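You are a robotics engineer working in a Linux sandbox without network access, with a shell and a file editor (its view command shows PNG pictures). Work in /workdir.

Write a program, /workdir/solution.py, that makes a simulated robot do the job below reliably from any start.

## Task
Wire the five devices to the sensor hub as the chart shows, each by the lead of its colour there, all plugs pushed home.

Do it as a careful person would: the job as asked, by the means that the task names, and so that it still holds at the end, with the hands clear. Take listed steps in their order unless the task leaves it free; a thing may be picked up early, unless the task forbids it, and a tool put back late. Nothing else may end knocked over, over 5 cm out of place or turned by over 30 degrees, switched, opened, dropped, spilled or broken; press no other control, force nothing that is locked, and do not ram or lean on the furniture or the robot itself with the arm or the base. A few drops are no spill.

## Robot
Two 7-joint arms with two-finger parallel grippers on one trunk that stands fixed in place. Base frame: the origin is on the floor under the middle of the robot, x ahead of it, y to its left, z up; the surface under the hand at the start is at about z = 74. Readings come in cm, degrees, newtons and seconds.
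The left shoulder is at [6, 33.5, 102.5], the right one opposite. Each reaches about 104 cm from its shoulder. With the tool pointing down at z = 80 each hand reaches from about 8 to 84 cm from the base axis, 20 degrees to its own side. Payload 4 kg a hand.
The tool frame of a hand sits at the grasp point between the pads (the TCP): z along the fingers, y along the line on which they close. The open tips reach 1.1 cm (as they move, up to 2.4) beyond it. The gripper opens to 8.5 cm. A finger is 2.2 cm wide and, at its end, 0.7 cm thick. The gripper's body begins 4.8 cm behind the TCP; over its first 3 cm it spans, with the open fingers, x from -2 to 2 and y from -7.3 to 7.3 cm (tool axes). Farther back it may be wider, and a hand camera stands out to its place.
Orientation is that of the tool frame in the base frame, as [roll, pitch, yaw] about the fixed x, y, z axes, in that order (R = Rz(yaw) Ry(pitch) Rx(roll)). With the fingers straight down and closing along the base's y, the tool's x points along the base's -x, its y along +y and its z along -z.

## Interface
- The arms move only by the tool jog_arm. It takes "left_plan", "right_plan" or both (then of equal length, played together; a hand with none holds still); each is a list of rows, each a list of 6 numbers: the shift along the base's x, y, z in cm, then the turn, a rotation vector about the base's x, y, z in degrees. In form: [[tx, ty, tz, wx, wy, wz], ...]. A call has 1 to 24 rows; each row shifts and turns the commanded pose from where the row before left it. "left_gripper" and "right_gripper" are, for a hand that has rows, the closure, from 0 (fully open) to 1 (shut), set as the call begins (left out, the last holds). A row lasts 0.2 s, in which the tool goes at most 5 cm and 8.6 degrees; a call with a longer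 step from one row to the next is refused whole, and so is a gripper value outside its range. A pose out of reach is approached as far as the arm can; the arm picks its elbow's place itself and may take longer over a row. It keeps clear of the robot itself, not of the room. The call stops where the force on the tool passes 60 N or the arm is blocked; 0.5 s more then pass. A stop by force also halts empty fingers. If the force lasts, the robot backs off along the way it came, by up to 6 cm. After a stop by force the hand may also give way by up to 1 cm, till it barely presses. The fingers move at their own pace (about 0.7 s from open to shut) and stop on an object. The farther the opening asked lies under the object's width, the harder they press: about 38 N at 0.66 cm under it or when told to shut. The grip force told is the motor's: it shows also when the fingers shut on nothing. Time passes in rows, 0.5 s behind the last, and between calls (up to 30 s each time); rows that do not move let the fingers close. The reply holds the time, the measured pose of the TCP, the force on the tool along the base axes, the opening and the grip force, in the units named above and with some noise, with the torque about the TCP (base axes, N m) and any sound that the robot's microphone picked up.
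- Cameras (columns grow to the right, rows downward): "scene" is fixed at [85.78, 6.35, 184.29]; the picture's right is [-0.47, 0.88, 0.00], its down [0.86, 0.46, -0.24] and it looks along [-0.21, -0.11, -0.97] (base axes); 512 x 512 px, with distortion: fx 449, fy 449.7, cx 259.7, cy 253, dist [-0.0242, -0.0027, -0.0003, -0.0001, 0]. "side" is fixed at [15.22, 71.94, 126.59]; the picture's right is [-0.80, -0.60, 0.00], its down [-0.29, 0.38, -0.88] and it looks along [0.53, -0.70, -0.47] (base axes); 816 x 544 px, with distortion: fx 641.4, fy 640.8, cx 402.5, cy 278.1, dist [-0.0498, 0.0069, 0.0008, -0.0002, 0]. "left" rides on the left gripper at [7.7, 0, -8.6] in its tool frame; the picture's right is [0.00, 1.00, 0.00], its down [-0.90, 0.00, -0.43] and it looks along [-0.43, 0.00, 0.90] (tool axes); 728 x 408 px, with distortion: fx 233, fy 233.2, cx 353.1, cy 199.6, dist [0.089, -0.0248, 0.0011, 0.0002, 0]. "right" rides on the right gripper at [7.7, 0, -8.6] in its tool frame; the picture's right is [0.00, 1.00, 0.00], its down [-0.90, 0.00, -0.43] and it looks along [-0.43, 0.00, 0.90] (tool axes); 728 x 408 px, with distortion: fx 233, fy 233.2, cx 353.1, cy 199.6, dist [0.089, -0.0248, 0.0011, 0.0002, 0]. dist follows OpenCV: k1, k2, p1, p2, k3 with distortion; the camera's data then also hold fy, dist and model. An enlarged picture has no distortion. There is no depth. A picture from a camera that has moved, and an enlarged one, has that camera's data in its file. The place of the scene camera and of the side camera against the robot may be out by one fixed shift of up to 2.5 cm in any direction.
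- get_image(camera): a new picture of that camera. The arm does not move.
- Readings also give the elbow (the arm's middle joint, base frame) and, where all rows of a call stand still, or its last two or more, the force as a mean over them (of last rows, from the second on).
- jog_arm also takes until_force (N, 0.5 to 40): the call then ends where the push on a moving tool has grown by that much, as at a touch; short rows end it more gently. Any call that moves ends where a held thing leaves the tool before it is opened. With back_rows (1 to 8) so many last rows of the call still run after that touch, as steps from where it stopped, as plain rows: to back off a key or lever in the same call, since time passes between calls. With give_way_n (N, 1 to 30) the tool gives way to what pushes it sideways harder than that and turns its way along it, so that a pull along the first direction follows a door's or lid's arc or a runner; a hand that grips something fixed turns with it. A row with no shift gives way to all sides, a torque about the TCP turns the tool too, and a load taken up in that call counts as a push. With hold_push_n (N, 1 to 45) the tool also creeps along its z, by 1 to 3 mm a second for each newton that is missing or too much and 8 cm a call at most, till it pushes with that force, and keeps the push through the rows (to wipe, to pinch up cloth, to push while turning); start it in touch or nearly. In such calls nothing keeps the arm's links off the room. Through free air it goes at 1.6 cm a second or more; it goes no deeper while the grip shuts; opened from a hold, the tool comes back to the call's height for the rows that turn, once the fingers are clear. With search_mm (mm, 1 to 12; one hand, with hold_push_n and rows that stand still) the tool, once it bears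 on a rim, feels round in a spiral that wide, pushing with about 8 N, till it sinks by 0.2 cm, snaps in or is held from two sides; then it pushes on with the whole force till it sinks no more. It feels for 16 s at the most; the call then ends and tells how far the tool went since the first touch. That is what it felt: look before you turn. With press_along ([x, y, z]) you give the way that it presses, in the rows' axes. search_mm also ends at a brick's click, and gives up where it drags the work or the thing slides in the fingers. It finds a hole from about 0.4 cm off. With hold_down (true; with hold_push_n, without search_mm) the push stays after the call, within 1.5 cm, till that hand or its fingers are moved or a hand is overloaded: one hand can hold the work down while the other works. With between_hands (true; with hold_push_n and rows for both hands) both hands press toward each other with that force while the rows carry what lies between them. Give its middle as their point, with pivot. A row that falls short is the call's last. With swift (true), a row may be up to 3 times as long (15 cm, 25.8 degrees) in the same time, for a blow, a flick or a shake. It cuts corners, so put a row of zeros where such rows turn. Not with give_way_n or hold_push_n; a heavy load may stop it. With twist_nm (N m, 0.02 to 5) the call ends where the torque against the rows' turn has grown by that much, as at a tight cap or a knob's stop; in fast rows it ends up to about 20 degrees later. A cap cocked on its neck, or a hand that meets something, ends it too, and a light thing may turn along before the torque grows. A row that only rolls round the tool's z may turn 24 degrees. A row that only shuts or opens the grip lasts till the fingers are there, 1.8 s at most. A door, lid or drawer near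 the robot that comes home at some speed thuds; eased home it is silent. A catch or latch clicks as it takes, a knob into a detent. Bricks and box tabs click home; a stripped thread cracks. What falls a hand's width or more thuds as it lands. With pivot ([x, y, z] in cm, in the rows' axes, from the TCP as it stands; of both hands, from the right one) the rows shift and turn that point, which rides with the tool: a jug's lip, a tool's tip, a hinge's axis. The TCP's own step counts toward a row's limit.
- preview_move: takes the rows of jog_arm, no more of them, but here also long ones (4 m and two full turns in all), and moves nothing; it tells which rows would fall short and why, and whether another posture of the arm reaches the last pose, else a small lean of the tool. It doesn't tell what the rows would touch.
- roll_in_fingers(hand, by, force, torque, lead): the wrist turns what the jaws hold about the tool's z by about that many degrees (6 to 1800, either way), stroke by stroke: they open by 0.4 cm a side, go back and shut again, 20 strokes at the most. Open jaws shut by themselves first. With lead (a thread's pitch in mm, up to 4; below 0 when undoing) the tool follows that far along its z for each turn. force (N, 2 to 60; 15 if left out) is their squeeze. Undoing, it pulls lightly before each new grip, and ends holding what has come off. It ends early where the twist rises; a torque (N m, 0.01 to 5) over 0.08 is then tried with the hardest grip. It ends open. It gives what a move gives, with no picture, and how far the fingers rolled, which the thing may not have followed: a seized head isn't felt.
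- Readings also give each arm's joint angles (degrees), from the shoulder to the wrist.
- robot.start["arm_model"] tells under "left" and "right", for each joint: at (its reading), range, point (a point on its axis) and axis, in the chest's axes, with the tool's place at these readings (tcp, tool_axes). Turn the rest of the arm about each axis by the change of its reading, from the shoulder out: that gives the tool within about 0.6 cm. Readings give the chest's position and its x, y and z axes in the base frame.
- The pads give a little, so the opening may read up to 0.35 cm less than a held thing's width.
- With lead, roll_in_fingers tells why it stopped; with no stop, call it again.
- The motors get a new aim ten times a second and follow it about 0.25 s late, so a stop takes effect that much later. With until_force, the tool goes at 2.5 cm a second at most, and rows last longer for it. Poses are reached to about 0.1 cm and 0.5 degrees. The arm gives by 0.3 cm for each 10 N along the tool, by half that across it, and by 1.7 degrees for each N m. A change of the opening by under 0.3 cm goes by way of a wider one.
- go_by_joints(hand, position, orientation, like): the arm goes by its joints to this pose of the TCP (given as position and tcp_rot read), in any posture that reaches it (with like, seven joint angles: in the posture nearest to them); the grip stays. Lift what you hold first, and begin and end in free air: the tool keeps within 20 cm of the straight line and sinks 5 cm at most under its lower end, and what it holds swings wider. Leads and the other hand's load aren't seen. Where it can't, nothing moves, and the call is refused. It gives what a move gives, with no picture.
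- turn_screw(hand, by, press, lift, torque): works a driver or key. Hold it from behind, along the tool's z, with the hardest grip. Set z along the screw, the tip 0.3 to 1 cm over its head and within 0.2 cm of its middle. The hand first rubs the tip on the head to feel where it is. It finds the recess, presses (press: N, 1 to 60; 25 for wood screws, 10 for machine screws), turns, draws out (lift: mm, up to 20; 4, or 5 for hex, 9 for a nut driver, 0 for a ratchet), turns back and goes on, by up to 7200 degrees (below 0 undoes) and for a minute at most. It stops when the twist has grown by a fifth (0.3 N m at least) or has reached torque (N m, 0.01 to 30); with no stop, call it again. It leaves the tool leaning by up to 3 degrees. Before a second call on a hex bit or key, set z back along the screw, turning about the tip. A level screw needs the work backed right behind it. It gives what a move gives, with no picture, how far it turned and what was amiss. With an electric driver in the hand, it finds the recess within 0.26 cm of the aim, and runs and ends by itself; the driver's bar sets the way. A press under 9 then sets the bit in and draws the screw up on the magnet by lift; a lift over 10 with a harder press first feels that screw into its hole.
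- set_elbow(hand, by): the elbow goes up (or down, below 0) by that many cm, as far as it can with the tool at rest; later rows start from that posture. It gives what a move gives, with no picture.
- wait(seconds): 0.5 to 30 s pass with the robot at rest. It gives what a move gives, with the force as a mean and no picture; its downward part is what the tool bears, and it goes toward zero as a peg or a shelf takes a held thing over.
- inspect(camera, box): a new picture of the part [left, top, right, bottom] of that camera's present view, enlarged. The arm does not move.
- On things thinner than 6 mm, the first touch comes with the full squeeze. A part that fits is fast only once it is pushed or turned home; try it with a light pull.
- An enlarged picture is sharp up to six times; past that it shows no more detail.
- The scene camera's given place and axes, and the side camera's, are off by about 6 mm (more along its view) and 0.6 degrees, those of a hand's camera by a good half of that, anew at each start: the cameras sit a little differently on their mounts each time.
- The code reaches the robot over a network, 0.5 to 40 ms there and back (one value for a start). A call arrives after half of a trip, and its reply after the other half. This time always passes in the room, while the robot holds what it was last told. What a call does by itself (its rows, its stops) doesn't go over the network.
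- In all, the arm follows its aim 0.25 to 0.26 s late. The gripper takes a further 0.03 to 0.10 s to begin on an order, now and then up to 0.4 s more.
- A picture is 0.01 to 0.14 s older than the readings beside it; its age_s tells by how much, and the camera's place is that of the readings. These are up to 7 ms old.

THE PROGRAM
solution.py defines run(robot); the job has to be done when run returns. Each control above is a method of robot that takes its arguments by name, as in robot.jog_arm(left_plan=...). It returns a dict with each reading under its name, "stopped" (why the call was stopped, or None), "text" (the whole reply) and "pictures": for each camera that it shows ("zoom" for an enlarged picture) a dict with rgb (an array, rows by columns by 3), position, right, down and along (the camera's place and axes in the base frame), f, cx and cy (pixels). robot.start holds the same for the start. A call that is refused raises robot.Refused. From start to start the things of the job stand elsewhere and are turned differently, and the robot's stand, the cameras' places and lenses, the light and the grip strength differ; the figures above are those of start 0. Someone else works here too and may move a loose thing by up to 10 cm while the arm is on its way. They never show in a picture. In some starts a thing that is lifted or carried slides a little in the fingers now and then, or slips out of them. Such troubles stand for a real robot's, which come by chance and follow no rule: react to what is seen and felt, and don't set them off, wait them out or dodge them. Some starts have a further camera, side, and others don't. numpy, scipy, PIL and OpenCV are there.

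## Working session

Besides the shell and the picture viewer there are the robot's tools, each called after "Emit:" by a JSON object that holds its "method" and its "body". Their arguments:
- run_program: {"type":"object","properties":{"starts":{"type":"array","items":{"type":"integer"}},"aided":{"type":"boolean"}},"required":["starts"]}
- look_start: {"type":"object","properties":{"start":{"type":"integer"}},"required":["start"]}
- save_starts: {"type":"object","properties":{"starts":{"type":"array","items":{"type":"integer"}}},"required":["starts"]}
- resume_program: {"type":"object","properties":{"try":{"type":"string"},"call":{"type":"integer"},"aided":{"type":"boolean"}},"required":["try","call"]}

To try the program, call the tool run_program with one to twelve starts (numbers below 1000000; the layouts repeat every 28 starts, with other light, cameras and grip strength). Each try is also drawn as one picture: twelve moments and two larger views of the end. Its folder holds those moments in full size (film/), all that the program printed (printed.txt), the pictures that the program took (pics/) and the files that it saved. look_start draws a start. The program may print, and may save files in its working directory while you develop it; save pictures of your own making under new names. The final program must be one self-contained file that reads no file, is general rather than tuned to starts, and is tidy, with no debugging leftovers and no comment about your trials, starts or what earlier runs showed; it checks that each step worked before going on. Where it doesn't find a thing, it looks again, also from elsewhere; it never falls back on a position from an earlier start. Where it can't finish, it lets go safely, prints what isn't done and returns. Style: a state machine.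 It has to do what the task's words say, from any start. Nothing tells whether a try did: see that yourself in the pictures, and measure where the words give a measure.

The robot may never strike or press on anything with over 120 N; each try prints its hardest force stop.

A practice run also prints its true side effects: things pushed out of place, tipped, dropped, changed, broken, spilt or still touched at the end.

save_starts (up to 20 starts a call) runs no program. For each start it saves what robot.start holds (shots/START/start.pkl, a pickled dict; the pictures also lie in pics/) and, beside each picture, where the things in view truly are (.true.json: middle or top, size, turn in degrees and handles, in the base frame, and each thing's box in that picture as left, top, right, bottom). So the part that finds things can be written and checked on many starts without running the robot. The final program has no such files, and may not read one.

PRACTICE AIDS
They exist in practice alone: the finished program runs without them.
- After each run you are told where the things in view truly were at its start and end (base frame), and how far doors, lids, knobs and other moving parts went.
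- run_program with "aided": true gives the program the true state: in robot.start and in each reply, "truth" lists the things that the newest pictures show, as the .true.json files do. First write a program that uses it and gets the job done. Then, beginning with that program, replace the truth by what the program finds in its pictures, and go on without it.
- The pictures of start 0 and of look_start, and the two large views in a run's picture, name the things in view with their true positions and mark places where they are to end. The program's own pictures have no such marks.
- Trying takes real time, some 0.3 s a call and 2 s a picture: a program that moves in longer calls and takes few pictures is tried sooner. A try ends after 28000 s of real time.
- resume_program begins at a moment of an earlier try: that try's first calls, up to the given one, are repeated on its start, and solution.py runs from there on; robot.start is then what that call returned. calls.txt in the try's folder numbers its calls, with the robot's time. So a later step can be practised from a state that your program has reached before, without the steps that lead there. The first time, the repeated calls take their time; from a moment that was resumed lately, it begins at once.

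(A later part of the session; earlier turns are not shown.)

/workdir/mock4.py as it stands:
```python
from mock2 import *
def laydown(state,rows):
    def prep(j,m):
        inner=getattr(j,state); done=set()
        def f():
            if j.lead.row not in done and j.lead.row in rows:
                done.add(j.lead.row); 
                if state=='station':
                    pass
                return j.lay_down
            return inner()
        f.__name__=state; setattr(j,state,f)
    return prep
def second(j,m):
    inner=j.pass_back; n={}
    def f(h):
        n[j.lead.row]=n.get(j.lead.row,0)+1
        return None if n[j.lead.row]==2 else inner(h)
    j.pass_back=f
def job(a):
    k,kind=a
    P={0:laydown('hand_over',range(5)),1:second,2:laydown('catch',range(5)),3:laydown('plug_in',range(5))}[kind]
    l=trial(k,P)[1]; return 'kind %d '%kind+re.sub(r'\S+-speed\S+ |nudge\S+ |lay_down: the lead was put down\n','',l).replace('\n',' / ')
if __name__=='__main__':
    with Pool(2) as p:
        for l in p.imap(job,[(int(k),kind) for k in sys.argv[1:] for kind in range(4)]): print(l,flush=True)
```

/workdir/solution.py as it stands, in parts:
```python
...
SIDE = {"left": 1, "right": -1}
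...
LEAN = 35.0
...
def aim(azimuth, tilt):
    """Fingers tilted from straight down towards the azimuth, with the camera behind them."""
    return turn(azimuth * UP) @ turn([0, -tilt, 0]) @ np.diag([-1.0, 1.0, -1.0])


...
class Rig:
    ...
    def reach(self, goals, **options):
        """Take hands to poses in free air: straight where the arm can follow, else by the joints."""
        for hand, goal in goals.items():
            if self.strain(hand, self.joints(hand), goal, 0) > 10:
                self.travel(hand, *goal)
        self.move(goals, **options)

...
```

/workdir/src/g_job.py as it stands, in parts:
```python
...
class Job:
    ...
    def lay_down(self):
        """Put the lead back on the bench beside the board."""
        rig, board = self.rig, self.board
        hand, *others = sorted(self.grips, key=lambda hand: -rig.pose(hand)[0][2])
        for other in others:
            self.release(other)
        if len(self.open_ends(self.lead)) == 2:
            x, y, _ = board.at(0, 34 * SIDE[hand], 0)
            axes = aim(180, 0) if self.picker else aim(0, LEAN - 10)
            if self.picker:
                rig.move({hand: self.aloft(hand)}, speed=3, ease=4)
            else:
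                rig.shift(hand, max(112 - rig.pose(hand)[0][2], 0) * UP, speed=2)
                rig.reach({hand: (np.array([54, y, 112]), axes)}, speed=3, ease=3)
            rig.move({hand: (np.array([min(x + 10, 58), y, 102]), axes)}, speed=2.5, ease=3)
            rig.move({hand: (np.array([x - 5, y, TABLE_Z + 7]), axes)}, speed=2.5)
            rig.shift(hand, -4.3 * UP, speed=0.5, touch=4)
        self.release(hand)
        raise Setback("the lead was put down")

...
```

```bash
cd /workdir && python - <<'E'
s=open('src/g_job.py').read()
s=s.replace("axes = aim(180, 0) if self.picker else aim(0, LEAN - 10)","axes = aim(180, 0) if self.picker else aim(20 * SIDE[hand], 5)")
s=s.replace("rig.reach({hand: (np.array([54, y, 112]), axes)}, speed=3, ease=3)","rig.reach({hand: (np.array([50, y, 112]), axes)}, speed=3, ease=3)")
open('src/g_job.py','w').write(s)
s=open('mock4.py').read()
s=s.replace("for kind in range(4)","for kind in (2,3)")
open('mock4.py','w').write(s)
E
cat src/*.py spy.py > solution.py; (python mock4.py 1 27 > m4.txt 2>&1 &)
```

```text
(no output)
```

Emit:
{"method": "run_program", "body": {"starts": [10], "aided": true}}

```text
start 10: the program ran to its end; ended at 625 s after 373 calls; force stops 0; side effects: none; picture: runs/018_start10/film.png
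truly, at the start (base frame, cm): grey lead middle [60.2, -31.4, 74.3]; grey plug middle [42.8, -30.7, 74.7], turned -170.0 degrees; grey plug middle [77.5, -32.2, 74.7], turned -167.0 degrees; black lead middle [72.2, -43.0, 74.3]; black plug middle [55.7, -48.3, 74.7], turned -150.0 degrees; black plug middle [89.0, -38.7, 74.7], turned -163.0 degrees; yellow lead middle [65.9, 29.3, 74.3]; yellow plug middle [48.7, 26.4, 74.7], turned -158.0 degrees; yellow plug middle [83.1, 32.2, 74.7], turned -149.0 degrees; green lead middle [62.0, -43.5, 74.5]; green plug middle [44.8, -41.4, 74.7], turned -156.0 degrees; green plug middle [79.3, -46.1, 74.8], turned -16.0 degrees; orange lead middle [65.7, 35.6, 74.3]; orange plug middle [48.4, 33.8, 74.7], turned -162.0 degrees; orange plug middle [83.0, 37.4, 74.7], turned -152.0 degrees
truly, at the end (base frame, cm): grey lead middle [54.6, 7.7, 85.6]; grey plug middle [57.9, 17.4, 82.0], turned 69.0 degrees; grey plug middle [47.9, -2.5, 79.8], turned -18.0 degrees; black lead middle [55.7, 6.1, 83.6]; black plug middle [57.9, 7.5, 82.0], turned 54.0 degrees; black plug middle [47.9, 5.9, 79.8], turned -3.0 degrees; yellow lead middle [55.3, -10.4, 83.6]; yellow plug middle [47.9, -10.9, 79.8], turned -86.0 degrees; yellow plug middle [57.9, -2.5, 80.6], turned -34.0 degrees; green lead middle [55.3, -2.6, 85.3]; green plug middle [47.9, 1.7, 79.8], turned 79.0 degrees; green plug middle [57.9, -12.5, 81.2], turned 5.0 degrees; orange lead middle [55.6, -15.0, 84.1]; orange plug middle [57.9, -22.5, 81.0], turned -71.0 degrees; orange plug middle [47.9, -6.7, 79.8], turned -11.0 degrees; wiring chart middle [82.8, 1.7, 87.3], turned -100.0 degrees
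373 616 end: filled 10 setbacks 0
```

```bash
cd /workdir; cat m4.txt; ls runs/018_start10 | head -20; cat runs/018_start10/printed.txt | head
```

```text
kind 2 1 [48. -8.] t 1036 elb 1 go 28 wall=3.2(recover:1078) arms=7.9(catch:980) travelz=15.3(survey:853) cable=12.2(catch:964) 
kind 3 1 [48. -8.] t 1116 elb 1 go 35 wall=3.3(plug_in:1002) arms=7.9(catch:980) travelz=15.3(survey:853) cable=12.2(catch:964) 
kind 2 27 [43. 12.] t 1108 elb 13 go 49 wall=1.7(survey:855) arms=7.9(catch:980) travelz=15.7(seek:890) cable=12.2(catch:964) 
kind 3 27 [43. 12.] t 1201 elb 11 go 60 wall=1.7(survey:855) arms=7.9(catch:980) travelz=15.7(seek:890) cable=12.2(catch:964) 
calls.txt
film
film.png
log.pkl
log.txt
pics
printed.txt
solution.py
373 616 end: filled 10 setbacks 0
```

View /workdir/runs/018_start10/film.png

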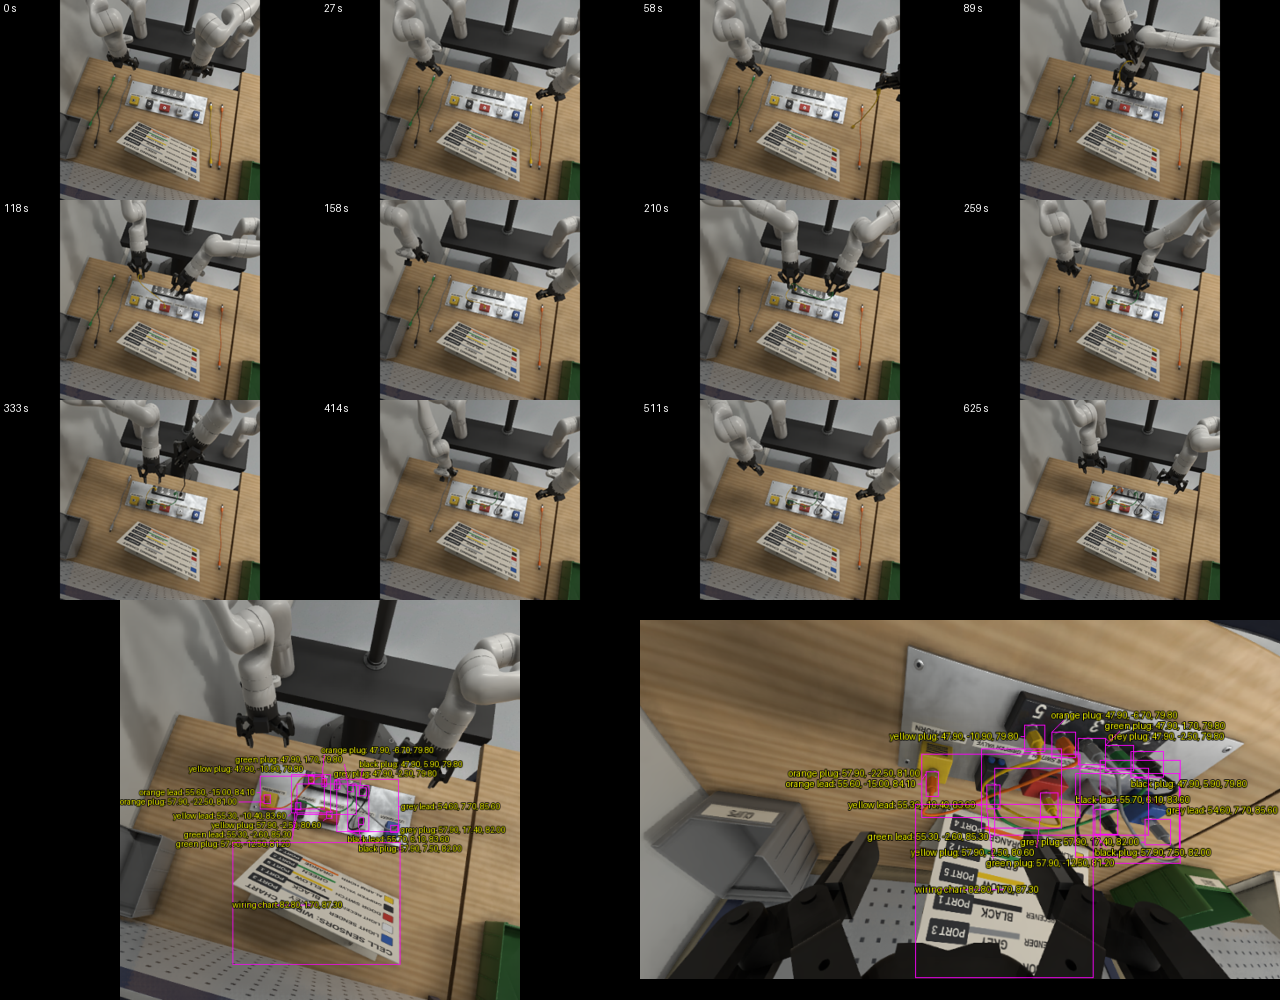

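Emit:
{"method": "run_program", "body": {"starts": [39,41,42,44,45,46,47,48,49,50,51,52], "aided": true}}

```text
start 39: the program ran to its end; ended at 704 s after 423 calls; force stops 0; side effects: none; picture: runs/019_start39/film.png
truly, at the start (base frame, cm): grey lead middle [69.0, -27.7, 74.3]; grey plug middle [51.7, -25.5, 74.7], turned -175.0 degrees; grey plug middle [86.2, -30.0, 74.7], turned -172.0 degrees; black lead middle [60.3, -38.6, 74.3]; black plug middle [42.9, -38.9, 74.7], turned -165.0 degrees; black plug middle [77.7, -38.2, 74.7], turned -165.0 degrees; yellow lead middle [74.2, 28.1, 74.3]; yellow plug middle [57.0, 30.4, 74.7], turned -158.0 degrees; yellow plug middle [91.1, 24.3, 74.7], turned -170.0 degrees; green lead middle [69.9, -33.9, 74.3]; green plug middle [52.5, -33.1, 74.7], turned -169.0 degrees; green plug middle [87.2, -34.8, 74.7], turned -169.0 degrees; orange lead middle [77.1, 37.8, 74.3]; orange plug middle [59.7, 38.2, 74.7], turned -169.0 degrees; orange plug middle [94.5, 37.3, 74.7], turned -160.0 degrees
truly, at the end (base frame, cm): grey lead middle [59.5, 12.7, 85.5]; grey plug middle [62.9, 22.4, 82.0], turned 69.0 degrees; grey plug middle [52.9, 2.5, 79.8], turned -2.0 degrees; black lead middle [60.9, 10.7, 84.0]; black plug middle [62.8, 12.5, 82.0], turned 54.0 degrees; black plug middle [52.8, 10.9, 79.8], turned -21.0 degrees; yellow lead middle [59.2, -5.4, 83.6]; yellow plug middle [52.8, -5.9, 79.8], turned -81.0 degrees; yellow plug middle [62.8, 2.5, 80.6], turned -38.0 degrees; green lead middle [59.9, 2.4, 84.8]; green plug middle [52.8, 6.7, 79.8], turned 80.0 degrees; green plug middle [62.8, -7.5, 81.2], turned 21.0 degrees; orange lead middle [60.4, -9.9, 84.2];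 orange plug middle [62.9, -17.5, 81.0], turned -69.0 degrees; orange plug middle [52.8, -1.7, 79.8], turned -12.0 degrees; wiring chart middle [91.1, -2.8, 87.3], turned -87.0 degrees
186 292 seek: no plug of the lead was found within reach
205 330 pick: a move was stopped: stopped in row 8 (right hand): the held thing left the tool; the commanded pose is now the measured one
423 691 end: filled 10 setbacks 2

start 41: the program ran to its end; ended at 635 s after 375 calls; force stops 0; side effects: none; picture: runs/019_start41/film.png
truly, at the start (base frame, cm): grey lead middle [66.1, -22.6, 74.3]; grey plug middle [48.9, -20.4, 74.7], turned -175.0 degrees; grey plug middle [83.4, -24.9, 74.7], turned -172.0 degrees; black lead middle [69.2, -34.9, 74.3]; black plug middle [51.9, -36.7, 74.7], turned -160.0 degrees; black plug middle [86.4, -33.0, 74.7], turned -160.0 degrees; yellow lead middle [62.7, 36.7, 74.3]; yellow plug middle [45.3, 36.7, 74.7], turned -168.0 degrees; yellow plug middle [80.1, 36.5, 74.7], turned -159.0 degrees; green lead middle [66.5, -29.0, 74.3]; green plug middle [49.1, -29.0, 74.7], turned -165.0 degrees; green plug middle [83.9, -29.0, 74.7], turned -165.0 degrees; orange lead middle [66.0, 41.8, 74.3]; orange plug middle [48.7, 40.4, 74.7], turned -163.0 degrees; orange plug middle [83.4, 43.1, 74.7], turned -154.0 degrees; wiring chart middle [82.6, 4.5, 87.3], turned -76.0 degrees
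truly, at the end (base frame, cm): grey lead middle [59.5, 17.8, 85.5]; grey plug middle [62.9, 27.5, 82.0], turned 69.0 degrees; grey plug middle [52.9, 7.5, 79.8], turned -7.0 degrees; black lead middle [60.8, 15.7, 84.0]; black plug middle [62.9, 17.5, 82.0], turned 54.0 degrees; black plug middle [52.8, 15.9, 79.8], turned -22.0 degrees; yellow lead middle [59.3, -0.4, 83.5]; yellow plug middle [52.8, -0.9, 79.8], turned -80.0 degrees; yellow plug middle [62.9, 7.5, 80.6], turned -42.0 degrees; green lead middle [60.1, 7.4, 84.8]; green plug middle [52.9, 11.7, 79.8], turned 79.0 degrees; green plug middle [62.9, -2.5, 81.2], turned 25.0 degrees; orange lead middle [60.5, -5.0, 84.2]; orange plug middle [62.8, -12.5, 81.0], turned -70.0 degrees; orange plug middle [52.8, 3.3, 79.8], turned -10.0 degrees; wiring chart middle [82.6, 4.5, 87.3], turned -76.0 degrees
375 623 end: filled 10 setbacks 0

start 42: the program ran to its end; ended at 690 s after 417 calls; force stops 0; side effects: none; picture: runs/019_start42/film.png
truly, at the start (base frame, cm): grey lead middle [66.9, -27.9, 74.3]; grey plug middle [49.5, -26.9, 74.7], turned -171.0 degrees; grey plug middle [84.2, -29.0, 74.7], turned -168.0 degrees; black lead middle [63.3, -38.4, 74.3]; black plug middle [45.9, -38.2, 74.7], turned -167.0 degrees; black plug middle [80.7, -38.5, 74.7], turned -167.0 degrees; yellow lead middle [58.4, 31.1, 74.3]; yellow plug middle [41.0, 30.1, 74.7], turned -164.0 degrees; yellow plug middle [75.7, 32.0, 74.7], turned -155.0 degrees; green lead middle [69.1, -32.2, 74.3]; green plug middle [51.7, -31.3, 74.7], turned -170.0 degrees; green plug middle [86.5, -33.2, 74.7], turned -170.0 degrees; orange lead middle [56.5, 40.0, 74.3]; orange plug middle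 [39.2, 37.9, 74.7], turned -161.0 degrees; orange plug middle [73.8, 42.1, 74.7], turned -151.0 degrees
truly, at the end (base frame, cm): grey lead middle [54.5, 12.8, 85.5]; grey plug middle [57.9, 22.4, 82.0], turned 69.0 degrees; grey plug middle [47.9, 2.5, 79.8], turned -1.0 degrees; black lead middle [55.8, 10.7, 83.9]; black plug middle [57.9, 12.5, 82.0], turned 54.0 degrees; black plug middle [47.8, 10.9, 79.9], turned -17.0 degrees; yellow lead middle [54.2, -5.5, 83.4]; yellow plug middle [47.8, -5.9, 79.8], turned -80.0 degrees; yellow plug middle [57.8, 2.5, 80.6], turned -19.0 degrees; green lead middle [55.1, 2.4, 84.8]; green plug middle [47.9, 6.7, 79.8], turned 79.0 degrees; green plug middle [57.9, -7.5, 81.2], turned 19.0 degrees; orange lead middle [55.3, -10.0, 84.2]; orange plug middle [57.8, -17.5, 81.0], turned -70.0 degrees; orange plug middle [47.8, -1.7, 79.8], turned -9.0 degrees; wiring chart middle [85.7, 1.9, 87.3], turned -77.0 degrees
184 281 seek: no plug of the lead was found within reach
417 690 end: filled 10 setbacks 1

start 44: the program ran to its end; ended at 710 s after 408 calls; force stops 0; side effects: none; picture: runs/019_start44/film.png
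truly, at the start (base frame, cm): grey lead middle [60.1, -21.3, 74.3]; grey plug middle [43.0, -24.5, 74.7], turned -157.0 degrees; grey plug middle [77.2, -18.2, 74.7], turned -154.0 degrees; black lead middle [60.0, -37.7, 74.3]; black plug middle [43.2, -42.3, 74.7], turned -151.0 degrees; black plug middle [76.8, -33.2, 74.7], turned -151.0 degrees; yellow lead middle [63.5, 41.4, 74.3]; yellow plug middle [46.1, 40.9, 74.7], turned -166.0 degrees; yellow plug middle [80.9, 41.9, 74.7], turned -157.0 degrees; green lead middle [62.7, -27.1, 74.3]; green plug middle [45.7, -30.9, 74.7], turned -154.0 degrees; green plug middle [79.7, -23.4, 74.7], turned -154.0 degrees; orange lead middle [73.1, 44.6, 74.3]; orange plug middle [55.8, 46.4, 74.7], turned -174.0 degrees; orange plug middle [90.4, 42.8, 74.7], turned -164.0 degrees
truly, at the end (base frame, cm): grey lead middle [54.5, 17.7, 85.3]; grey plug middle [57.9, 27.4, 82.0], turned 70.0 degrees; grey plug middle [47.9, 7.5, 79.8], turned -4.0 degrees; black lead middle [55.9, 15.9, 83.7]; black plug middle [57.9, 17.5, 82.0], turned 55.0 degrees; black plug middle [47.9, 15.9, 79.8], turned -8.0 degrees; yellow lead middle [55.1, -0.3, 83.4]; yellow plug middle [48.0, -0.9, 79.8], turned -80.0 degrees; yellow plug middle [57.9, 7.5, 80.6], turned -40.0 degrees; green lead middle [47.7, 42.2, 74.5]; green plug middle [36.6, 39.9, 74.9], turned 15.0 degrees; green plug middle [63.8, 42.3, 74.9], turned 122.0 degrees; orange lead middle [55.4, -5.1, 84.0]; orange plug middle [57.9, -12.5, 81.0], turned -69.0 degrees; orange plug middle [47.9, 3.3, 79.8], turned -26.0 degrees; wiring chart middle [81.0, 12.1, 87.3], turned -76.0 degrees
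157 294 plug_in: the plug would not go home in this grip
163 304 catch: a place is out of the left hand's reach
166 308 catch: a place is out of the left hand's reach
169 311 catch: a place is out of the left hand's reach
172 315 catch: a place is out of the left hand's reach
175 318 catch: a place is out of the left hand's reach
178 322 catch: a place is out of the left hand's reach
181 326 catch: a place is out of the left hand's reach
188 339 lay_down: the lead was put down
408 703 Not done: the lead of the chart's row 4, to port 2, is not home.
408 703 end: filled 8 setbacks 9

start 45: the program ran to its end; ended at 657 s after 370 calls; force stops 0; side effects: none; picture: runs/019_start45/film.png
truly, at the start (base frame, cm): grey lead middle [56.2, -26.0, 74.3]; grey plug middle [39.0, -28.7, 74.7], turned -153.0 degrees; grey plug middle [73.0, -21.6, 74.7], turned -125.0 degrees; black lead middle [64.7, -40.6, 74.3]; black plug middle [47.5, -43.1, 74.7], turned -158.0 degrees; black plug middle [81.9, -38.1, 74.7], turned -158.0 degrees; yellow lead middle [64.1, 32.8, 74.3]; yellow plug middle [46.7, 33.2, 74.7], turned -169.0 degrees; yellow plug middle [81.5, 32.4, 74.7], turned -160.0 degrees; green lead middle [62.8, -34.1, 74.3]; green plug middle [45.5, -36.4, 74.7], turned -159.0 degrees; green plug middle [80.0, -31.9, 74.7], turned -159.0 degrees; orange lead middle [61.5, 38.4, 74.3]; orange plug middle [44.1, 39.0, 74.7], turned -170.0 degrees; orange plug middle [78.9, 37.8, 74.7], turned -160.0 degrees
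truly, at the end (base frame, cm): grey lead middle [54.7, 12.6, 85.5]; grey plug middle [57.9, 22.4, 82.0], turned 68.0 degrees; grey plug middle [47.9, 2.5, 79.8], turned -12.0 degrees; black lead middle [55.8, 10.6, 83.8]; black plug middle [57.9, 12.5, 82.0], turned 53.0 degrees; black plug middle [47.8, 10.9, 79.8], turned -20.0 degrees; yellow lead middle [55.3, -5.7, 83.6]; yellow plug middle [48.0, -5.9, 79.8], turned -79.0 degrees; yellow plug middle [57.9, 2.4, 80.6], turned -36.0 degrees; green lead middle [55.3, 2.4, 85.0]; green plug middle [47.9, 6.7, 79.8], turned 81.0 degrees; green plug middle [57.9, -7.5, 81.2], turned 7.0 degrees; orange lead middle [55.7, -10.0, 84.0]; orange plug middle [57.9, -17.5, 81.0], turned -70.0 degrees; orange plug middle [47.9, -1.7, 79.8], turned -17.0 degrees
370 645 end: filled 10 setbacks 0

start 46: the program ran to its end; ended at 638 s after 365 calls; force stops 0; side effects: none; picture: runs/019_start46/film.png
truly, at the start (base frame, cm): grey lead middle [77.2, -25.9, 74.3]; grey plug middle [60.2, -29.9, 74.7], turned -154.0 degrees; grey plug middle [94.1, -21.9, 74.7], turned -151.0 degrees; black lead middle [84.2, -32.5, 74.3]; black plug middle [67.7, -38.0, 74.7], turned -148.0 degrees; black plug middle [100.7, -27.1, 74.7], turned -148.0 degrees; yellow lead middle [74.3, 36.5, 74.3]; yellow plug middle [56.9, 35.7, 74.7], turned -165.0 degrees; yellow plug middle [91.7, 37.2, 74.7], turned -156.0 degrees; green lead middle [68.5, -31.7, 74.3]; green plug middle [52.2, -37.9, 74.7], turned -146.0 degrees; green plug middle [84.8, -25.6, 74.7], turned -146.0 degrees; orange lead middle [77.7, 43.2, 74.3]; orange plug middle [60.4, 41.4, 74.7], turned -162.0 degrees; orange plug middle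 [95.0, 45.0, 74.7], turned -152.0 degrees
truly, at the end (base frame, cm): grey lead middle [64.7, 12.6, 85.6]; grey plug middle [67.9, 22.4, 82.0], turned 68.0 degrees; grey plug middle [57.9, 2.5, 79.8], turned -20.0 degrees; black lead middle [65.9, 10.7, 83.9]; black plug middle [67.9, 12.5, 82.0], turned 54.0 degrees; black plug middle [57.9, 10.9, 79.8], turned -20.0 degrees; yellow lead middle [64.3, -5.4, 83.5]; yellow plug middle [57.9, -5.9, 79.8], turned -81.0 degrees; yellow plug middle [67.9, 2.5, 80.6], turned -40.0 degrees; green lead middle [65.2, 2.4, 85.2]; green plug middle [57.9, 6.7, 79.8], turned 79.0 degrees; green plug middle [67.8, -7.5, 81.2], turned 6.0 degrees; orange lead middle [65.6, -10.0, 84.1]; orange plug middle [67.9, -17.5, 81.0], turned -71.0 degrees; orange plug middle [57.9, -1.7, 79.8], turned -10.0 degrees; wiring chart middle [95.2, 7.2, 87.3], turned -103.0 degrees
34 46 pick: a move was stopped: stopped in row 8 (left hand): the held thing left the tool; the commanded pose is now the measured one
365 627 end: filled 10 setbacks 1

start 47: the program ran to its end; ended at 661 s after 399 calls; force stops 0; side effects: none; picture: runs/019_start47/film.png
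truly, at the start (base frame, cm): grey lead middle [81.8, -19.4, 74.3]; grey plug middle [64.5, -21.5, 74.7], turned -161.0 degrees; grey plug middle [99.1, -17.3, 74.7], turned -158.0 degrees; black lead middle [86.2, -31.0, 74.4]; black plug middle [69.0, -30.1, 74.8], turned -13.0 degrees; black plug middle [103.5, -29.6, 74.7], turned -165.0 degrees; yellow lead middle [76.0, 36.6, 74.3]; yellow plug middle [58.6, 35.9, 74.7], turned -176.0 degrees; yellow plug middle [93.4, 37.0, 74.7], turned -169.0 degrees; green lead middle [68.9, -33.5, 74.3]; green plug middle [52.3, -38.4, 74.7], turned 159.0 degrees; green plug middle [85.7, -28.8, 74.7], turned -119.0 degrees; orange lead middle [65.7, 41.5, 74.3]; orange plug middle [48.9, 37.1, 74.7], turned -154.0 degrees; orange plug middle [82.7, 45.4, 74.7], turned -153.0 degrees; wiring chart middle [82.9, 9.0, 87.3], turned -86.0 degrees
truly, at the end (base frame, cm): grey lead middle [60.9, 41.7, 76.6]; grey plug middle [54.8, 42.8, 74.7], turned -155.0 degrees; grey plug middle [72.5, 39.0, 74.7], turned -25.0 degrees; black lead middle [65.6, 15.8, 83.8]; black plug middle [67.9, 17.5, 82.0], turned 54.0 degrees; black plug middle [57.8, 15.9, 79.8], turned -8.0 degrees; yellow lead middle [64.2, -0.5, 83.5]; yellow plug middle [57.8, -0.9, 79.8], turned -80.0 degrees; yellow plug middle [67.8, 7.5, 80.6], turned -42.0 degrees; green lead middle [64.9, 7.7, 85.3]; green plug middle [57.9, 11.7, 79.8], turned 80.0 degrees; green plug middle [67.8, -2.5, 81.2], turned 24.0 degrees; orange lead middle [65.5, -5.0, 84.2]; orange plug middle [67.8, -12.5, 81.0], turned -69.0 degrees; orange plug middle [57.9, 3.3, 79.8], turned -11.0 degrees; wiring chart middle [82.9, 9.0, 87.3], turned -86.0 degrees
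282 474 plug_in: the plug would not go home in this grip
296 496 catch: a place is out of the left hand's reach
299 499 catch: a place is out of the left hand's reach
302 503 catch: a place is out of the left hand's reach
305 506 catch: a place is out of the left hand's reach
308 510 catch: a place is out of the left hand's reach
311 514 catch: a place is out of the left hand's reach
314 518 catch: a place is out of the left hand's reach
321 531 lay_down: the lead was put down
399 652 Not done: the lead of the chart's row 1, to port 3, is not home.
399 652 end: filled 8 setbacks 9

start 48: the program ran to its end; ended at 631 s after 368 calls; force stops 0; side effects: none; picture: runs/019_start48/film.png
truly, at the start (base frame, cm): grey lead middle [62.1, -27.0, 74.3]; grey plug middle [44.7, -27.6, 74.7], turned -166.0 degrees; grey plug middle [79.5, -26.4, 74.7], turned -163.0 degrees; black lead middle [61.1, -38.8, 74.3]; black plug middle [43.7, -38.2, 74.7], turned -168.0 degrees; black plug middle [78.5, -39.3, 74.7], turned -168.0 degrees; yellow lead middle [66.0, 32.2, 74.3]; yellow plug middle [48.7, 34.8, 74.7], turned -176.0 degrees; yellow plug middle [83.2, 29.7, 74.7], turned -167.0 degrees; green lead middle [69.0, -33.4, 74.3]; green plug middle [51.6, -33.7, 74.7], turned -166.0 degrees; green plug middle [86.4, -33.2, 74.7], turned -166.0 degrees; orange lead middle [78.9, 39.5, 74.3]; orange plug middle [61.6, 41.6, 74.7], turned -175.0 degrees; orange plug middle [96.1, 37.4, 74.7], turned -165.0 degrees; wiring chart middle [84.1, 2.5, 87.3], turned -100.0 degrees
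truly, at the end (base frame, cm): grey lead middle [59.6, 12.8, 85.6]; grey plug middle [62.9, 22.4, 82.0], turned 68.0 degrees; grey plug middle [52.9, 2.5, 79.8], turned -6.0 degrees; black lead middle [60.9, 10.9, 83.7]; black plug middle [62.9, 12.5, 82.0], turned 54.0 degrees; black plug middle [52.9, 10.9, 79.8], turned -9.0 degrees; yellow lead middle [60.2, -5.5, 83.6]; yellow plug middle [52.9, -5.9, 79.8], turned -80.0 degrees; yellow plug middle [62.9, 2.5, 80.6], turned -37.0 degrees; green lead middle [60.4, 2.4, 85.3]; green plug middle [53.0, 6.7, 79.8], turned 79.0 degrees; green plug middle [62.9, -7.5, 81.2], turned 5.0 degrees; orange lead middle [60.6, -10.1, 83.8]; orange plug middle [62.9, -17.5, 81.0], turned -70.0 degrees; orange plug middle [52.9, -1.8, 79.8], turned -21.0 degrees; wiring chart middle [84.1, 2.5, 87.3], turned -100.0 degrees
368 619 end: filled 10 setbacks 0

start 49: the program ran to its end; ended at 671 s after 387 calls; force stops 0; side effects: none; picture: runs/019_start49/film.png
truly, at the start (base frame, cm): grey lead middle [62.9, -31.5, 74.3]; grey plug middle [45.5, -30.8, 74.7], turned -170.0 degrees; grey plug middle [80.3, -32.3, 74.7], turned -167.0 degrees; black lead middle [70.0, -43.7, 74.3]; black plug middle [52.6, -43.5, 74.7], turned -167.0 degrees; black plug middle [87.4, -43.9, 74.7], turned -167.0 degrees; yellow lead middle [63.6, 28.5, 74.3]; yellow plug middle [46.4, 26.1, 74.7], turned -160.0 degrees; yellow plug middle [80.9, 30.9, 74.7], turned -150.0 degrees; green lead middle [67.2, -37.7, 74.3]; green plug middle [50.0, -35.7, 74.7], turned -173.0 degrees; green plug middle [84.5, -39.7, 74.7], turned -173.0 degrees; orange lead middle [56.2, 34.8, 74.3]; orange plug middle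 [38.9, 37.2, 74.7], turned -175.0 degrees; orange plug middle [73.4, 32.4, 74.7], turned -166.0 degrees
truly, at the end (base frame, cm): grey lead middle [54.6, 7.7, 85.5]; grey plug middle [57.9, 17.4, 82.0], turned 69.0 degrees; grey plug middle [47.9, -2.5, 79.8], turned -10.0 degrees; black lead middle [55.8, 6.0, 83.6]; black plug middle [57.9, 7.5, 82.0], turned 54.0 degrees; black plug middle [47.9, 5.9, 79.8], turned -7.0 degrees; yellow lead middle [54.2, -10.6, 83.5]; yellow plug middle [47.9, -10.9, 79.8], turned -86.0 degrees; yellow plug middle [57.8, -2.5, 80.6], turned -38.0 degrees; green lead middle [55.1, -2.6, 84.8]; green plug middle [47.9, 1.7, 79.8], turned 79.0 degrees; green plug middle [57.9, -12.5, 81.2], turned 18.0 degrees; orange lead middle [55.5, -15.0, 84.2]; orange plug middle [57.9, -22.5, 81.0], turned -70.0 degrees; orange plug middle [47.8, -6.7, 79.8], turned -9.0 degrees
387 659 end: filled 10 setbacks 0

start 50: the program ran to its end; ended at 624 s after 361 calls; force stops 0; side effects: none; picture: runs/019_start50/film.png
truly, at the start (base frame, cm): grey lead middle [67.4, -33.2, 74.5]; grey plug middle [50.1, -34.4, 74.7], turned -71.0 degrees; grey plug middle [84.7, -32.4, 74.7], turned 128.0 degrees; black lead middle [84.8, -42.9, 74.3]; black plug middle [67.5, -44.6, 74.7], turned -161.0 degrees; black plug middle [102.1, -41.2, 74.7], turned -161.0 degrees; yellow lead middle [78.3, 27.6, 74.3]; yellow plug middle [60.9, 29.3, 74.7], turned -173.0 degrees; yellow plug middle [95.6, 25.9, 74.7], turned -164.0 degrees; green lead middle [65.7, -34.3, 74.3]; green plug middle [49.4, -28.2, 74.7], turned -167.0 degrees; green plug middle [82.2, -39.3, 74.7], turned -126.0 degrees; orange lead middle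 [78.0, 31.7, 74.3]; orange plug middle [60.7, 33.5, 74.7], turned -174.0 degrees; orange plug middle [95.3, 29.9, 74.7], turned -164.0 degrees
truly, at the end (base frame, cm): grey lead middle [64.7, 7.7, 85.6]; grey plug middle [67.9, 17.5, 82.0], turned 70.0 degrees; grey plug middle [57.9, -2.5, 79.8], turned -19.0 degrees; black lead middle [65.9, 6.0, 83.6]; black plug middle [67.9, 7.5, 82.0], turned 54.0 degrees; black plug middle [57.9, 5.9, 79.8], turned -5.0 degrees; yellow lead middle [65.2, -10.6, 83.5]; yellow plug middle [57.9, -10.9, 79.8], turned -80.0 degrees; yellow plug middle [67.9, -2.6, 80.6], turned -46.0 degrees; green lead middle [65.3, -2.6, 85.2]; green plug middle [57.9, 1.7, 79.8], turned 79.0 degrees; green plug middle [67.9, -12.5, 81.2], turned 5.0 degrees; orange lead middle [65.6, -15.0, 84.1]; orange plug middle [67.9, -22.5, 81.0], turned -70.0 degrees; orange plug middle [57.9, -6.7, 79.8], turned -15.0 degrees; wiring chart middle [86.7, -3.3, 87.3], turned -80.0 degrees
361 613 end: filled 10 setbacks 0

start 51: the program ran to its end; ended at 680 s after 396 calls; force stops 0; side effects: none; picture: runs/019_start51/film.png
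truly, at the start (base frame, cm): grey lead middle [71.3, -20.7, 74.3]; grey plug middle [54.2, -24.0, 74.7], turned -157.0 degrees; grey plug middle [88.4, -17.4, 74.7], turned -154.0 degrees; black lead middle [86.8, -25.0, 74.3]; black plug middle [69.4, -26.5, 74.7], turned -161.0 degrees; black plug middle [104.1, -23.4, 74.7], turned -161.0 degrees; yellow lead middle [75.5, 38.6, 74.3]; yellow plug middle [58.4, 35.5, 74.7], turned -158.0 degrees; yellow plug middle [92.6, 41.6, 74.7], turned -148.0 degrees; green lead middle [73.3, -31.3, 74.3]; green plug middle [55.9, -32.7, 74.7], turned -162.0 degrees; green plug middle [90.6, -29.9, 74.7], turned -162.0 degrees; orange lead middle [65.6, 44.5, 74.3]; orange plug middle [48.6, 41.1, 74.7], turned -156.0 degrees; orange plug middle [82.7, 47.9, 74.7], turned -147.0 degrees
truly, at the end (base frame, cm): grey lead middle [51.7, 38.1, 75.1]; grey plug middle [51.3, 44.2, 74.7], turned 63.0 degrees; grey plug middle [62.0, 39.3, 74.7], turned -166.0 degrees; black lead middle [65.7, 16.0, 83.7]; black plug middle [67.9, 17.5, 82.0], turned 54.0 degrees; black plug middle [57.8, 15.9, 79.8], turned -7.0 degrees; yellow lead middle [64.3, -0.4, 83.2]; yellow plug middle [57.9, -0.9, 79.8], turned -81.0 degrees; yellow plug middle [67.9, 7.5, 80.6], turned -37.0 degrees; green lead middle [64.9, 7.7, 85.5]; green plug middle [57.9, 11.7, 79.8], turned 79.0 degrees; green plug middle [67.8, -2.5, 81.2], turned 20.0 degrees; orange lead middle [65.4, -4.9, 84.3]; orange plug middle [67.9, -12.5, 81.0], turned -71.0 degrees; orange plug middle [57.8, 3.3, 79.8], turned -2.0 degrees; wiring chart middle [88.5, 13.2, 87.3], turned -75.0 degrees
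282 495 plug_in: the plug would not go home in this grip
294 514 catch: a place is out of the left hand's reach
297 518 catch: a place is out of the left hand's reach
300 522 catch: a place is out of the left hand's reach
303 525 catch: a place is out of the left hand's reach
306 529 catch: a place is out of the left hand's reach
309 533 catch: a place is out of the left hand's reach
312 536 catch: a place is out of the left hand's reach
319 550 lay_down: the lead was put down
396 671 Not done: the lead of the chart's row 1, to port 3, is not home.
396 671 end: filled 8 setbacks 9

start 52: the program ran to its end; ended at 604 s after 352 calls; force stops 0; side effects: none; picture: runs/019_start52/film.png
truly, at the start (base frame, cm): grey lead middle [69.5, -26.2, 74.3]; grey plug middle [52.3, -28.8, 74.7], turned -159.0 degrees; grey plug middle [86.7, -23.6, 74.7], turned -156.0 degrees; black lead middle [82.5, -38.2, 74.3]; black plug middle [65.3, -41.1, 74.7], turned -114.0 degrees; black plug middle [99.6, -35.3, 74.7], turned -126.0 degrees; yellow lead middle [75.8, 35.0, 74.3]; yellow plug middle [58.4, 35.5, 74.7], turned -171.0 degrees; yellow plug middle [93.1, 33.3, 74.7], turned -179.0 degrees; green lead middle [71.4, -37.5, 74.4]; green plug middle [54.1, -36.4, 74.7], turned -123.0 degrees; green plug middle [88.8, -38.5, 74.8], turned -2.0 degrees; orange lead middle [76.6, 36.2, 74.7]; orange plug middle [60.2, 30.4, 74.7], turned 112.0 degrees; orange plug middle [93.7, 39.6, 74.7], turned -80.0 degrees
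truly, at the end (base frame, cm): grey lead middle [64.5, 12.7, 85.6]; grey plug middle [67.9, 22.4, 82.0], turned 68.0 degrees; grey plug middle [57.8, 2.5, 79.8], turned -8.0 degrees; black lead middle [65.8, 10.8, 83.8]; black plug middle [67.9, 12.5, 82.0], turned 54.0 degrees; black plug middle [57.9, 10.9, 79.8], turned -17.0 degrees; yellow lead middle [64.2, -5.4, 83.5]; yellow plug middle [57.9, -5.9, 79.8], turned -80.0 degrees; yellow plug middle [67.9, 2.5, 80.6], turned -34.0 degrees; green lead middle [65.2, 2.4, 85.0]; green plug middle [57.9, 6.7, 79.8], turned 79.0 degrees; green plug middle [67.8, -7.5, 81.2], turned 8.0 degrees; orange lead middle [65.7, -9.4, 84.4]; orange plug middle [67.8, -17.5, 81.0], turned -11.0 degrees; orange plug middle [57.8, -1.7, 79.8], turned -56.0 degrees; wiring chart middle [91.9, 3.6, 87.3], turned -72.0 degrees
352 594 end: filled 10 setbacks 0
```

```bash
cd /workdir; awk '{n=$1+0} (n>=118 && n<=166) || /^    (held|depth)/ && p {print; p=1} n>166{exit}' runs/019_start44/log.txt | cut -c1-230
```

```text
  118 fit catch:975>calm:1134 r green score 0.78 col green at [52.89 11.52 94.91] nose [-0.04 -0.   -1.  ] moved [ 0.31  0.11 -0.05] err [ 0.29  0.12 -0.19] cpu 1.0
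  119 fit catch:975>calm:1134 r green score 0.78 col green at [52.87 11.52 94.92] nose [-0.04 -0.   -1.  ] moved [ 0.14  0.05 -0.03] err [ 0.27  0.12 -0.18] cpu 1.1
120 jog 192.6 catch:976>approach:1238 R [52.32, 11.24, 97.16] op 4.93 q [11, 56, -81, 88, 87, 72, 104] ey -28 F [-1, 1, 0] 
  121 fit catch:977>sight:1094 r green score 0.76 col green at [52.75 11.44 94.88] nose [-0.01  0.02 -1.  ] moved [-0.13 -0.08 -0.04] err [ 0.15  0.04 -0.22] cpu 0.9
122 jog 194.5 catch:978>approach:1238 R [51.98, 11.05, 96.92] op 5.02 q [10, 56, -80, 92, 90, 71, 100] ey -28 F [0, 0, 0] 
123 jog 195.6 catch:979>close:1175 R [51.98, 11.05, 96.93] op 1.67 q [11, 56, -80, 92, 90, 71, 100] ey -28 F [0, 0, -1] 
124 jog 197.4 catch:980 L [53.04, 15.88, 105.04] op 1.51 q [-27, 12, -58, 109, 33, 34, 144] ey 38 F [0, 0, 0] R [53.05, -4.03, 101.0] op 1.67 q [-10, 47, -88, 104, 83, 72, 97] ey -40 F [0, -1, 0] 
125 set 198.6 plug_in:989 R [53.06, -3.99, 101.02] op 1.67 q [-10, 43, -83, 104, 80, 66, 98] ey -39 F [0, 0, -1] 
126 go_ 199.7 plug_in:989 L [53.04, 15.9, 105.03] op 1.51 q [-31, 14, -64, 109, 38, 35, 140] ey 39 F [0, 0, 0] 
127 jog 201.0 plug_in:989 L [47.77, 13.51, 98.26] op 1.51 q [-2, 11, -41, 122, 55, 27, 109] ey 34 F [1, 1, 0] R [55.83, -3.55, 98.23] op 1.67 q [-18, 52, -87, 104, 83, 57, 122] ey -45 F [-1, 0, -1] 
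128 set 202.1 plug_in:993>insert:1253 R [55.83, -3.55, 98.23] op 1.67 q [-18, 48, -82, 104, 79, 52, 124] ey -44 F [0, 0, 0] 
129 jog 203.7 plug_in:993>insert:1253 R [57.06, -2.9, 86.95] op 1.48 q [-12, 57, -70, 109, 99, 45, 108] ey -41 F [-1, -1, -1] 
  130 fit plug_in:993>insert:1254 r green score 0.65 col green at [57.57 -2.59 85.01] nose [ 0.   -0.01 -1.  ] moved [-0.19 -0.18  0.11] err [-0.03 -0.09 -0.09] cpu 1.0
    held tip [ 2.22 -0.    4.23] nose [ 0.57 -0.    0.82]
131 jog 205.8 plug_in:993>insert:1253 R [57.31, -2.91, 85.21] op 1.48 q [-12, 58, -68, 109, 102, 44, 106] ey -41 F [0, 1, 1] 
  132 fit plug_in:993>insert:1254 r green score 0.62 col green at [57.91 -2.56 83.23] nose [-0.05 -0.04 -1.  ] moved [ 0.11 -0.   -0.04] err [ 0.01 -0.06 -0.07] cpu 1.0
    held tip [ 2.31 -0.    4.21] nose [ 0.62 -0.    0.78]
133 jog 207.8 plug_in:993>insert:1259 R [57.26, -2.98, 84.7] op 1.48 q [-12, 60, -68, 113, 114, 45, 97] ey -42 F [0, 0, 0] 
134 jog 225.7 plug_in:993>insert:1261 R [56.87, -3.24, 83.31] op 1.48 q [-12, 60, -65, 115, 120, 43, 93] ey -42 F [6, 3, 9] 
    depth 1.06
135 jog 227.4 plug_in:993>insert:1263 R [56.84, -3.25, 83.29] op 1.48 q [-12, 61, -65, 116, 121, 43, 92] ey -42 F [2, 0, 21] 
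136 jog 228.8 plug_in:993>insert:1268 R [56.69, -3.29, 84.04] op 1.48 q [-12, 59, -65, 115, 117, 42, 94] ey -42 F [3, 0, 2] 
137 jog 229.7 plug_in:993>insert:1253 R [56.87, -2.99, 86.86] op 1.48 q [-12, 55, -66, 112, 107, 40, 100] ey -41 F [0, 0, 0] 
  138 fit plug_in:993>insert:1254 r green score 0.62 col green at [57.6  -2.53 85.  ] nose [ 0.12  0.09 -0.99] moved [ 0.09 -0.    0.08] err [ 0.1  -0.03 -0.1 ] cpu 1.0
    held tip [1.83 0.   4.44] nose [0.49 0.   0.87]
139 jog 231.8 plug_in:993>insert:1253 R [57.34, -2.81, 85.15] op 1.48 q [-8, 56, -65, 104, 88, 43, 117] ey -39 F [1, 0, 0] 
  140 fit plug_in:993>insert:1254 r green score 0.63 col green at [57.78 -2.56 83.26] nose [ 0.01  0.01 -1.  ] moved [-0.03 -0.09  0.07] err [-0.02 -0.06 -0.04] cpu 1.0
    held tip [ 1.85 -0.    4.35] nose [ 0.48 -0.    0.88]
141 jog 233.7 plug_in:993>insert:1258 R [57.4, -2.85, 84.63] op 1.48 q [-8, 56, -64, 104, 88, 43, 117] ey -39 F [0, 0, 1] 
142 jog 239.0 plug_in:993>insert:1258 R [57.5, -2.85, 84.61] op 1.48 q [-8, 56, -64, 103, 87, 44, 118] ey -39 F [0, 0, -1] 
143 jog 239.9 plug_in:993>insert:1259 R [57.34, -2.79, 84.58] op 1.48 q [-8, 56, -64, 103, 88, 44, 118] ey -39 F [1, 0, 0] 
144 jog 257.5 plug_in:993>insert:1261 R [57.13, -2.93, 83.32] op 1.48 q [-6, 55, -60, 105, 92, 40, 114] ey -38 F [5, -1, 9] 
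    depth 1.03
145 jog 259.2 plug_in:993>insert:1263 R [57.12, -2.92, 83.29] op 1.48 q [-6, 55, -60, 106, 92, 40, 114] ey -38 F [2, -2, 19] 
146 jog 260.5 plug_in:993>insert:1268 R [56.95, -2.91, 84.05] op 1.48 q [-6, 54, -60, 105, 89, 40, 116] ey -38 F [3, 0, 1] 
147 jog 261.4 plug_in:993>insert:1253 R [57.23, -2.79, 86.82] op 1.48 q [-8, 53, -64, 102, 80, 42, 124] ey -39 F [0, 0, 0] 
  148 fit plug_in:993>insert:1254 r green score 0.63 col green at [57.56 -2.59 85.05] nose [ 0.1   0.07 -0.99] moved [-0.04 -0.08  0.13] err [-0.04 -0.09 -0.05] cpu 1.1
    held tip [ 1.52 -0.    4.35] nose [ 0.36 -0.    0.93]
149 jog 263.6 plug_in:993>insert:1253 R [57.72, -2.62, 85.11] op 1.48 q [-5, 57, -64, 94, 72, 50, 132] ey -37 F [0, 0, 0] 
  150 fit plug_in:993>insert:1254 r green score 0.58 col green at [57.96 -2.49 83.25] nose [ 0. -0. -1.] moved [ 0.11  0.03 -0.05] err [ 0.06  0.01 -0.05] cpu 1.0
    held tip [ 1.44 -0.    4.44] nose [ 0.36 -0.    0.93]
151 jog 265.6 plug_in:993>insert:1258 R [57.58, -2.69, 84.44] op 1.48 q [-5, 57, -63, 95, 73, 50, 132] ey -37 F [0, 0, -1] 
152 jog 270.9 plug_in:993>insert:1258 R [57.56, -2.67, 84.44] op 1.48 q [-5, 57, -64, 94, 73, 50, 132] ey -37 F [0, 0, 1] 
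153 jog 271.9 plug_in:993>insert:1259 R [57.68, -2.68, 84.65] op 1.48 q [-5, 57, -64, 95, 73, 50, 132] ey -37 F [0, 1, 0] 
154 jog 289.4 plug_in:993>insert:1261 R [57.49, -2.67, 83.24] op 1.48 q [-4, 57, -61, 95, 74, 48, 131] ey -36 F [-1, -2, 12] 
    depth 1.08
155 jog 291.1 plug_in:993>insert:1263 R [57.52, -2.6, 83.12] op 1.52 q [-3, 57, -60, 96, 74, 47, 130] ey -36 F [-3, -4, 20] 
156 jog 292.4 plug_in:993>insert:1268 R [57.53, -2.67, 83.8] op 1.47 q [-4, 56, -61, 95, 72, 48, 132] ey -36 F [3, 0, -1] 
157 jog 293.5 plug_in:994>release:1183 R [57.33, -2.6, 83.8] op 3.22 q [-4, 56, -61, 95, 72, 49, 132] ey -36 F [1, 0, -1] 
158 wai 294.5 recover:1070 
159 jog 295.7 recover:1077 R [55.92, -3.65, 88.58] op 3.22 q [-7, 51, -65, 96, 66, 52, 135] ey -38 F [0, 0, -1] 
160 jog 297.0 recover:1078 R [55.82, -3.68, 99.01] op 3.22 q [-9, 46, -74, 87, 56, 64, 145] ey -39 F [0, 0, -1] 
161 jog 299.5 catch:960>rest:1186 R [49.9, -22.55, 102.22] op 3.22 q [-25, 35, -67, 84, 32, 82, 113] ey -44 F [0, 0, 0] 
162 go_ 301.5 catch:961 L [47.76, 13.54, 98.22] op 1.49 q [-21, 18, -66, 122, 67, 36, 98] ey 38 F [0, -1, 1] 
163 jog 304.1 catch:961 L [47.85, 13.54, 112.02] op 1.49 q [-49, 14, -97, 104, 42, 53, 128] ey 40 F [0, 0, -1] 
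164 wai 305.4 recover:1070 
165 jog 306.3 catch:960>rest:1186 R [49.94, -22.52, 102.32] op 3.22 q [-25, 35, -67, 84, 32, 82, 112] ey -44 F [0, 0, 1] 
166 jog 307.6 catch:961 L [47.86, 13.55, 112.0] op 1.49 q [-49, 14, -97, 104, 42, 53, 128] ey 40 F [0, 0, 0] 
```

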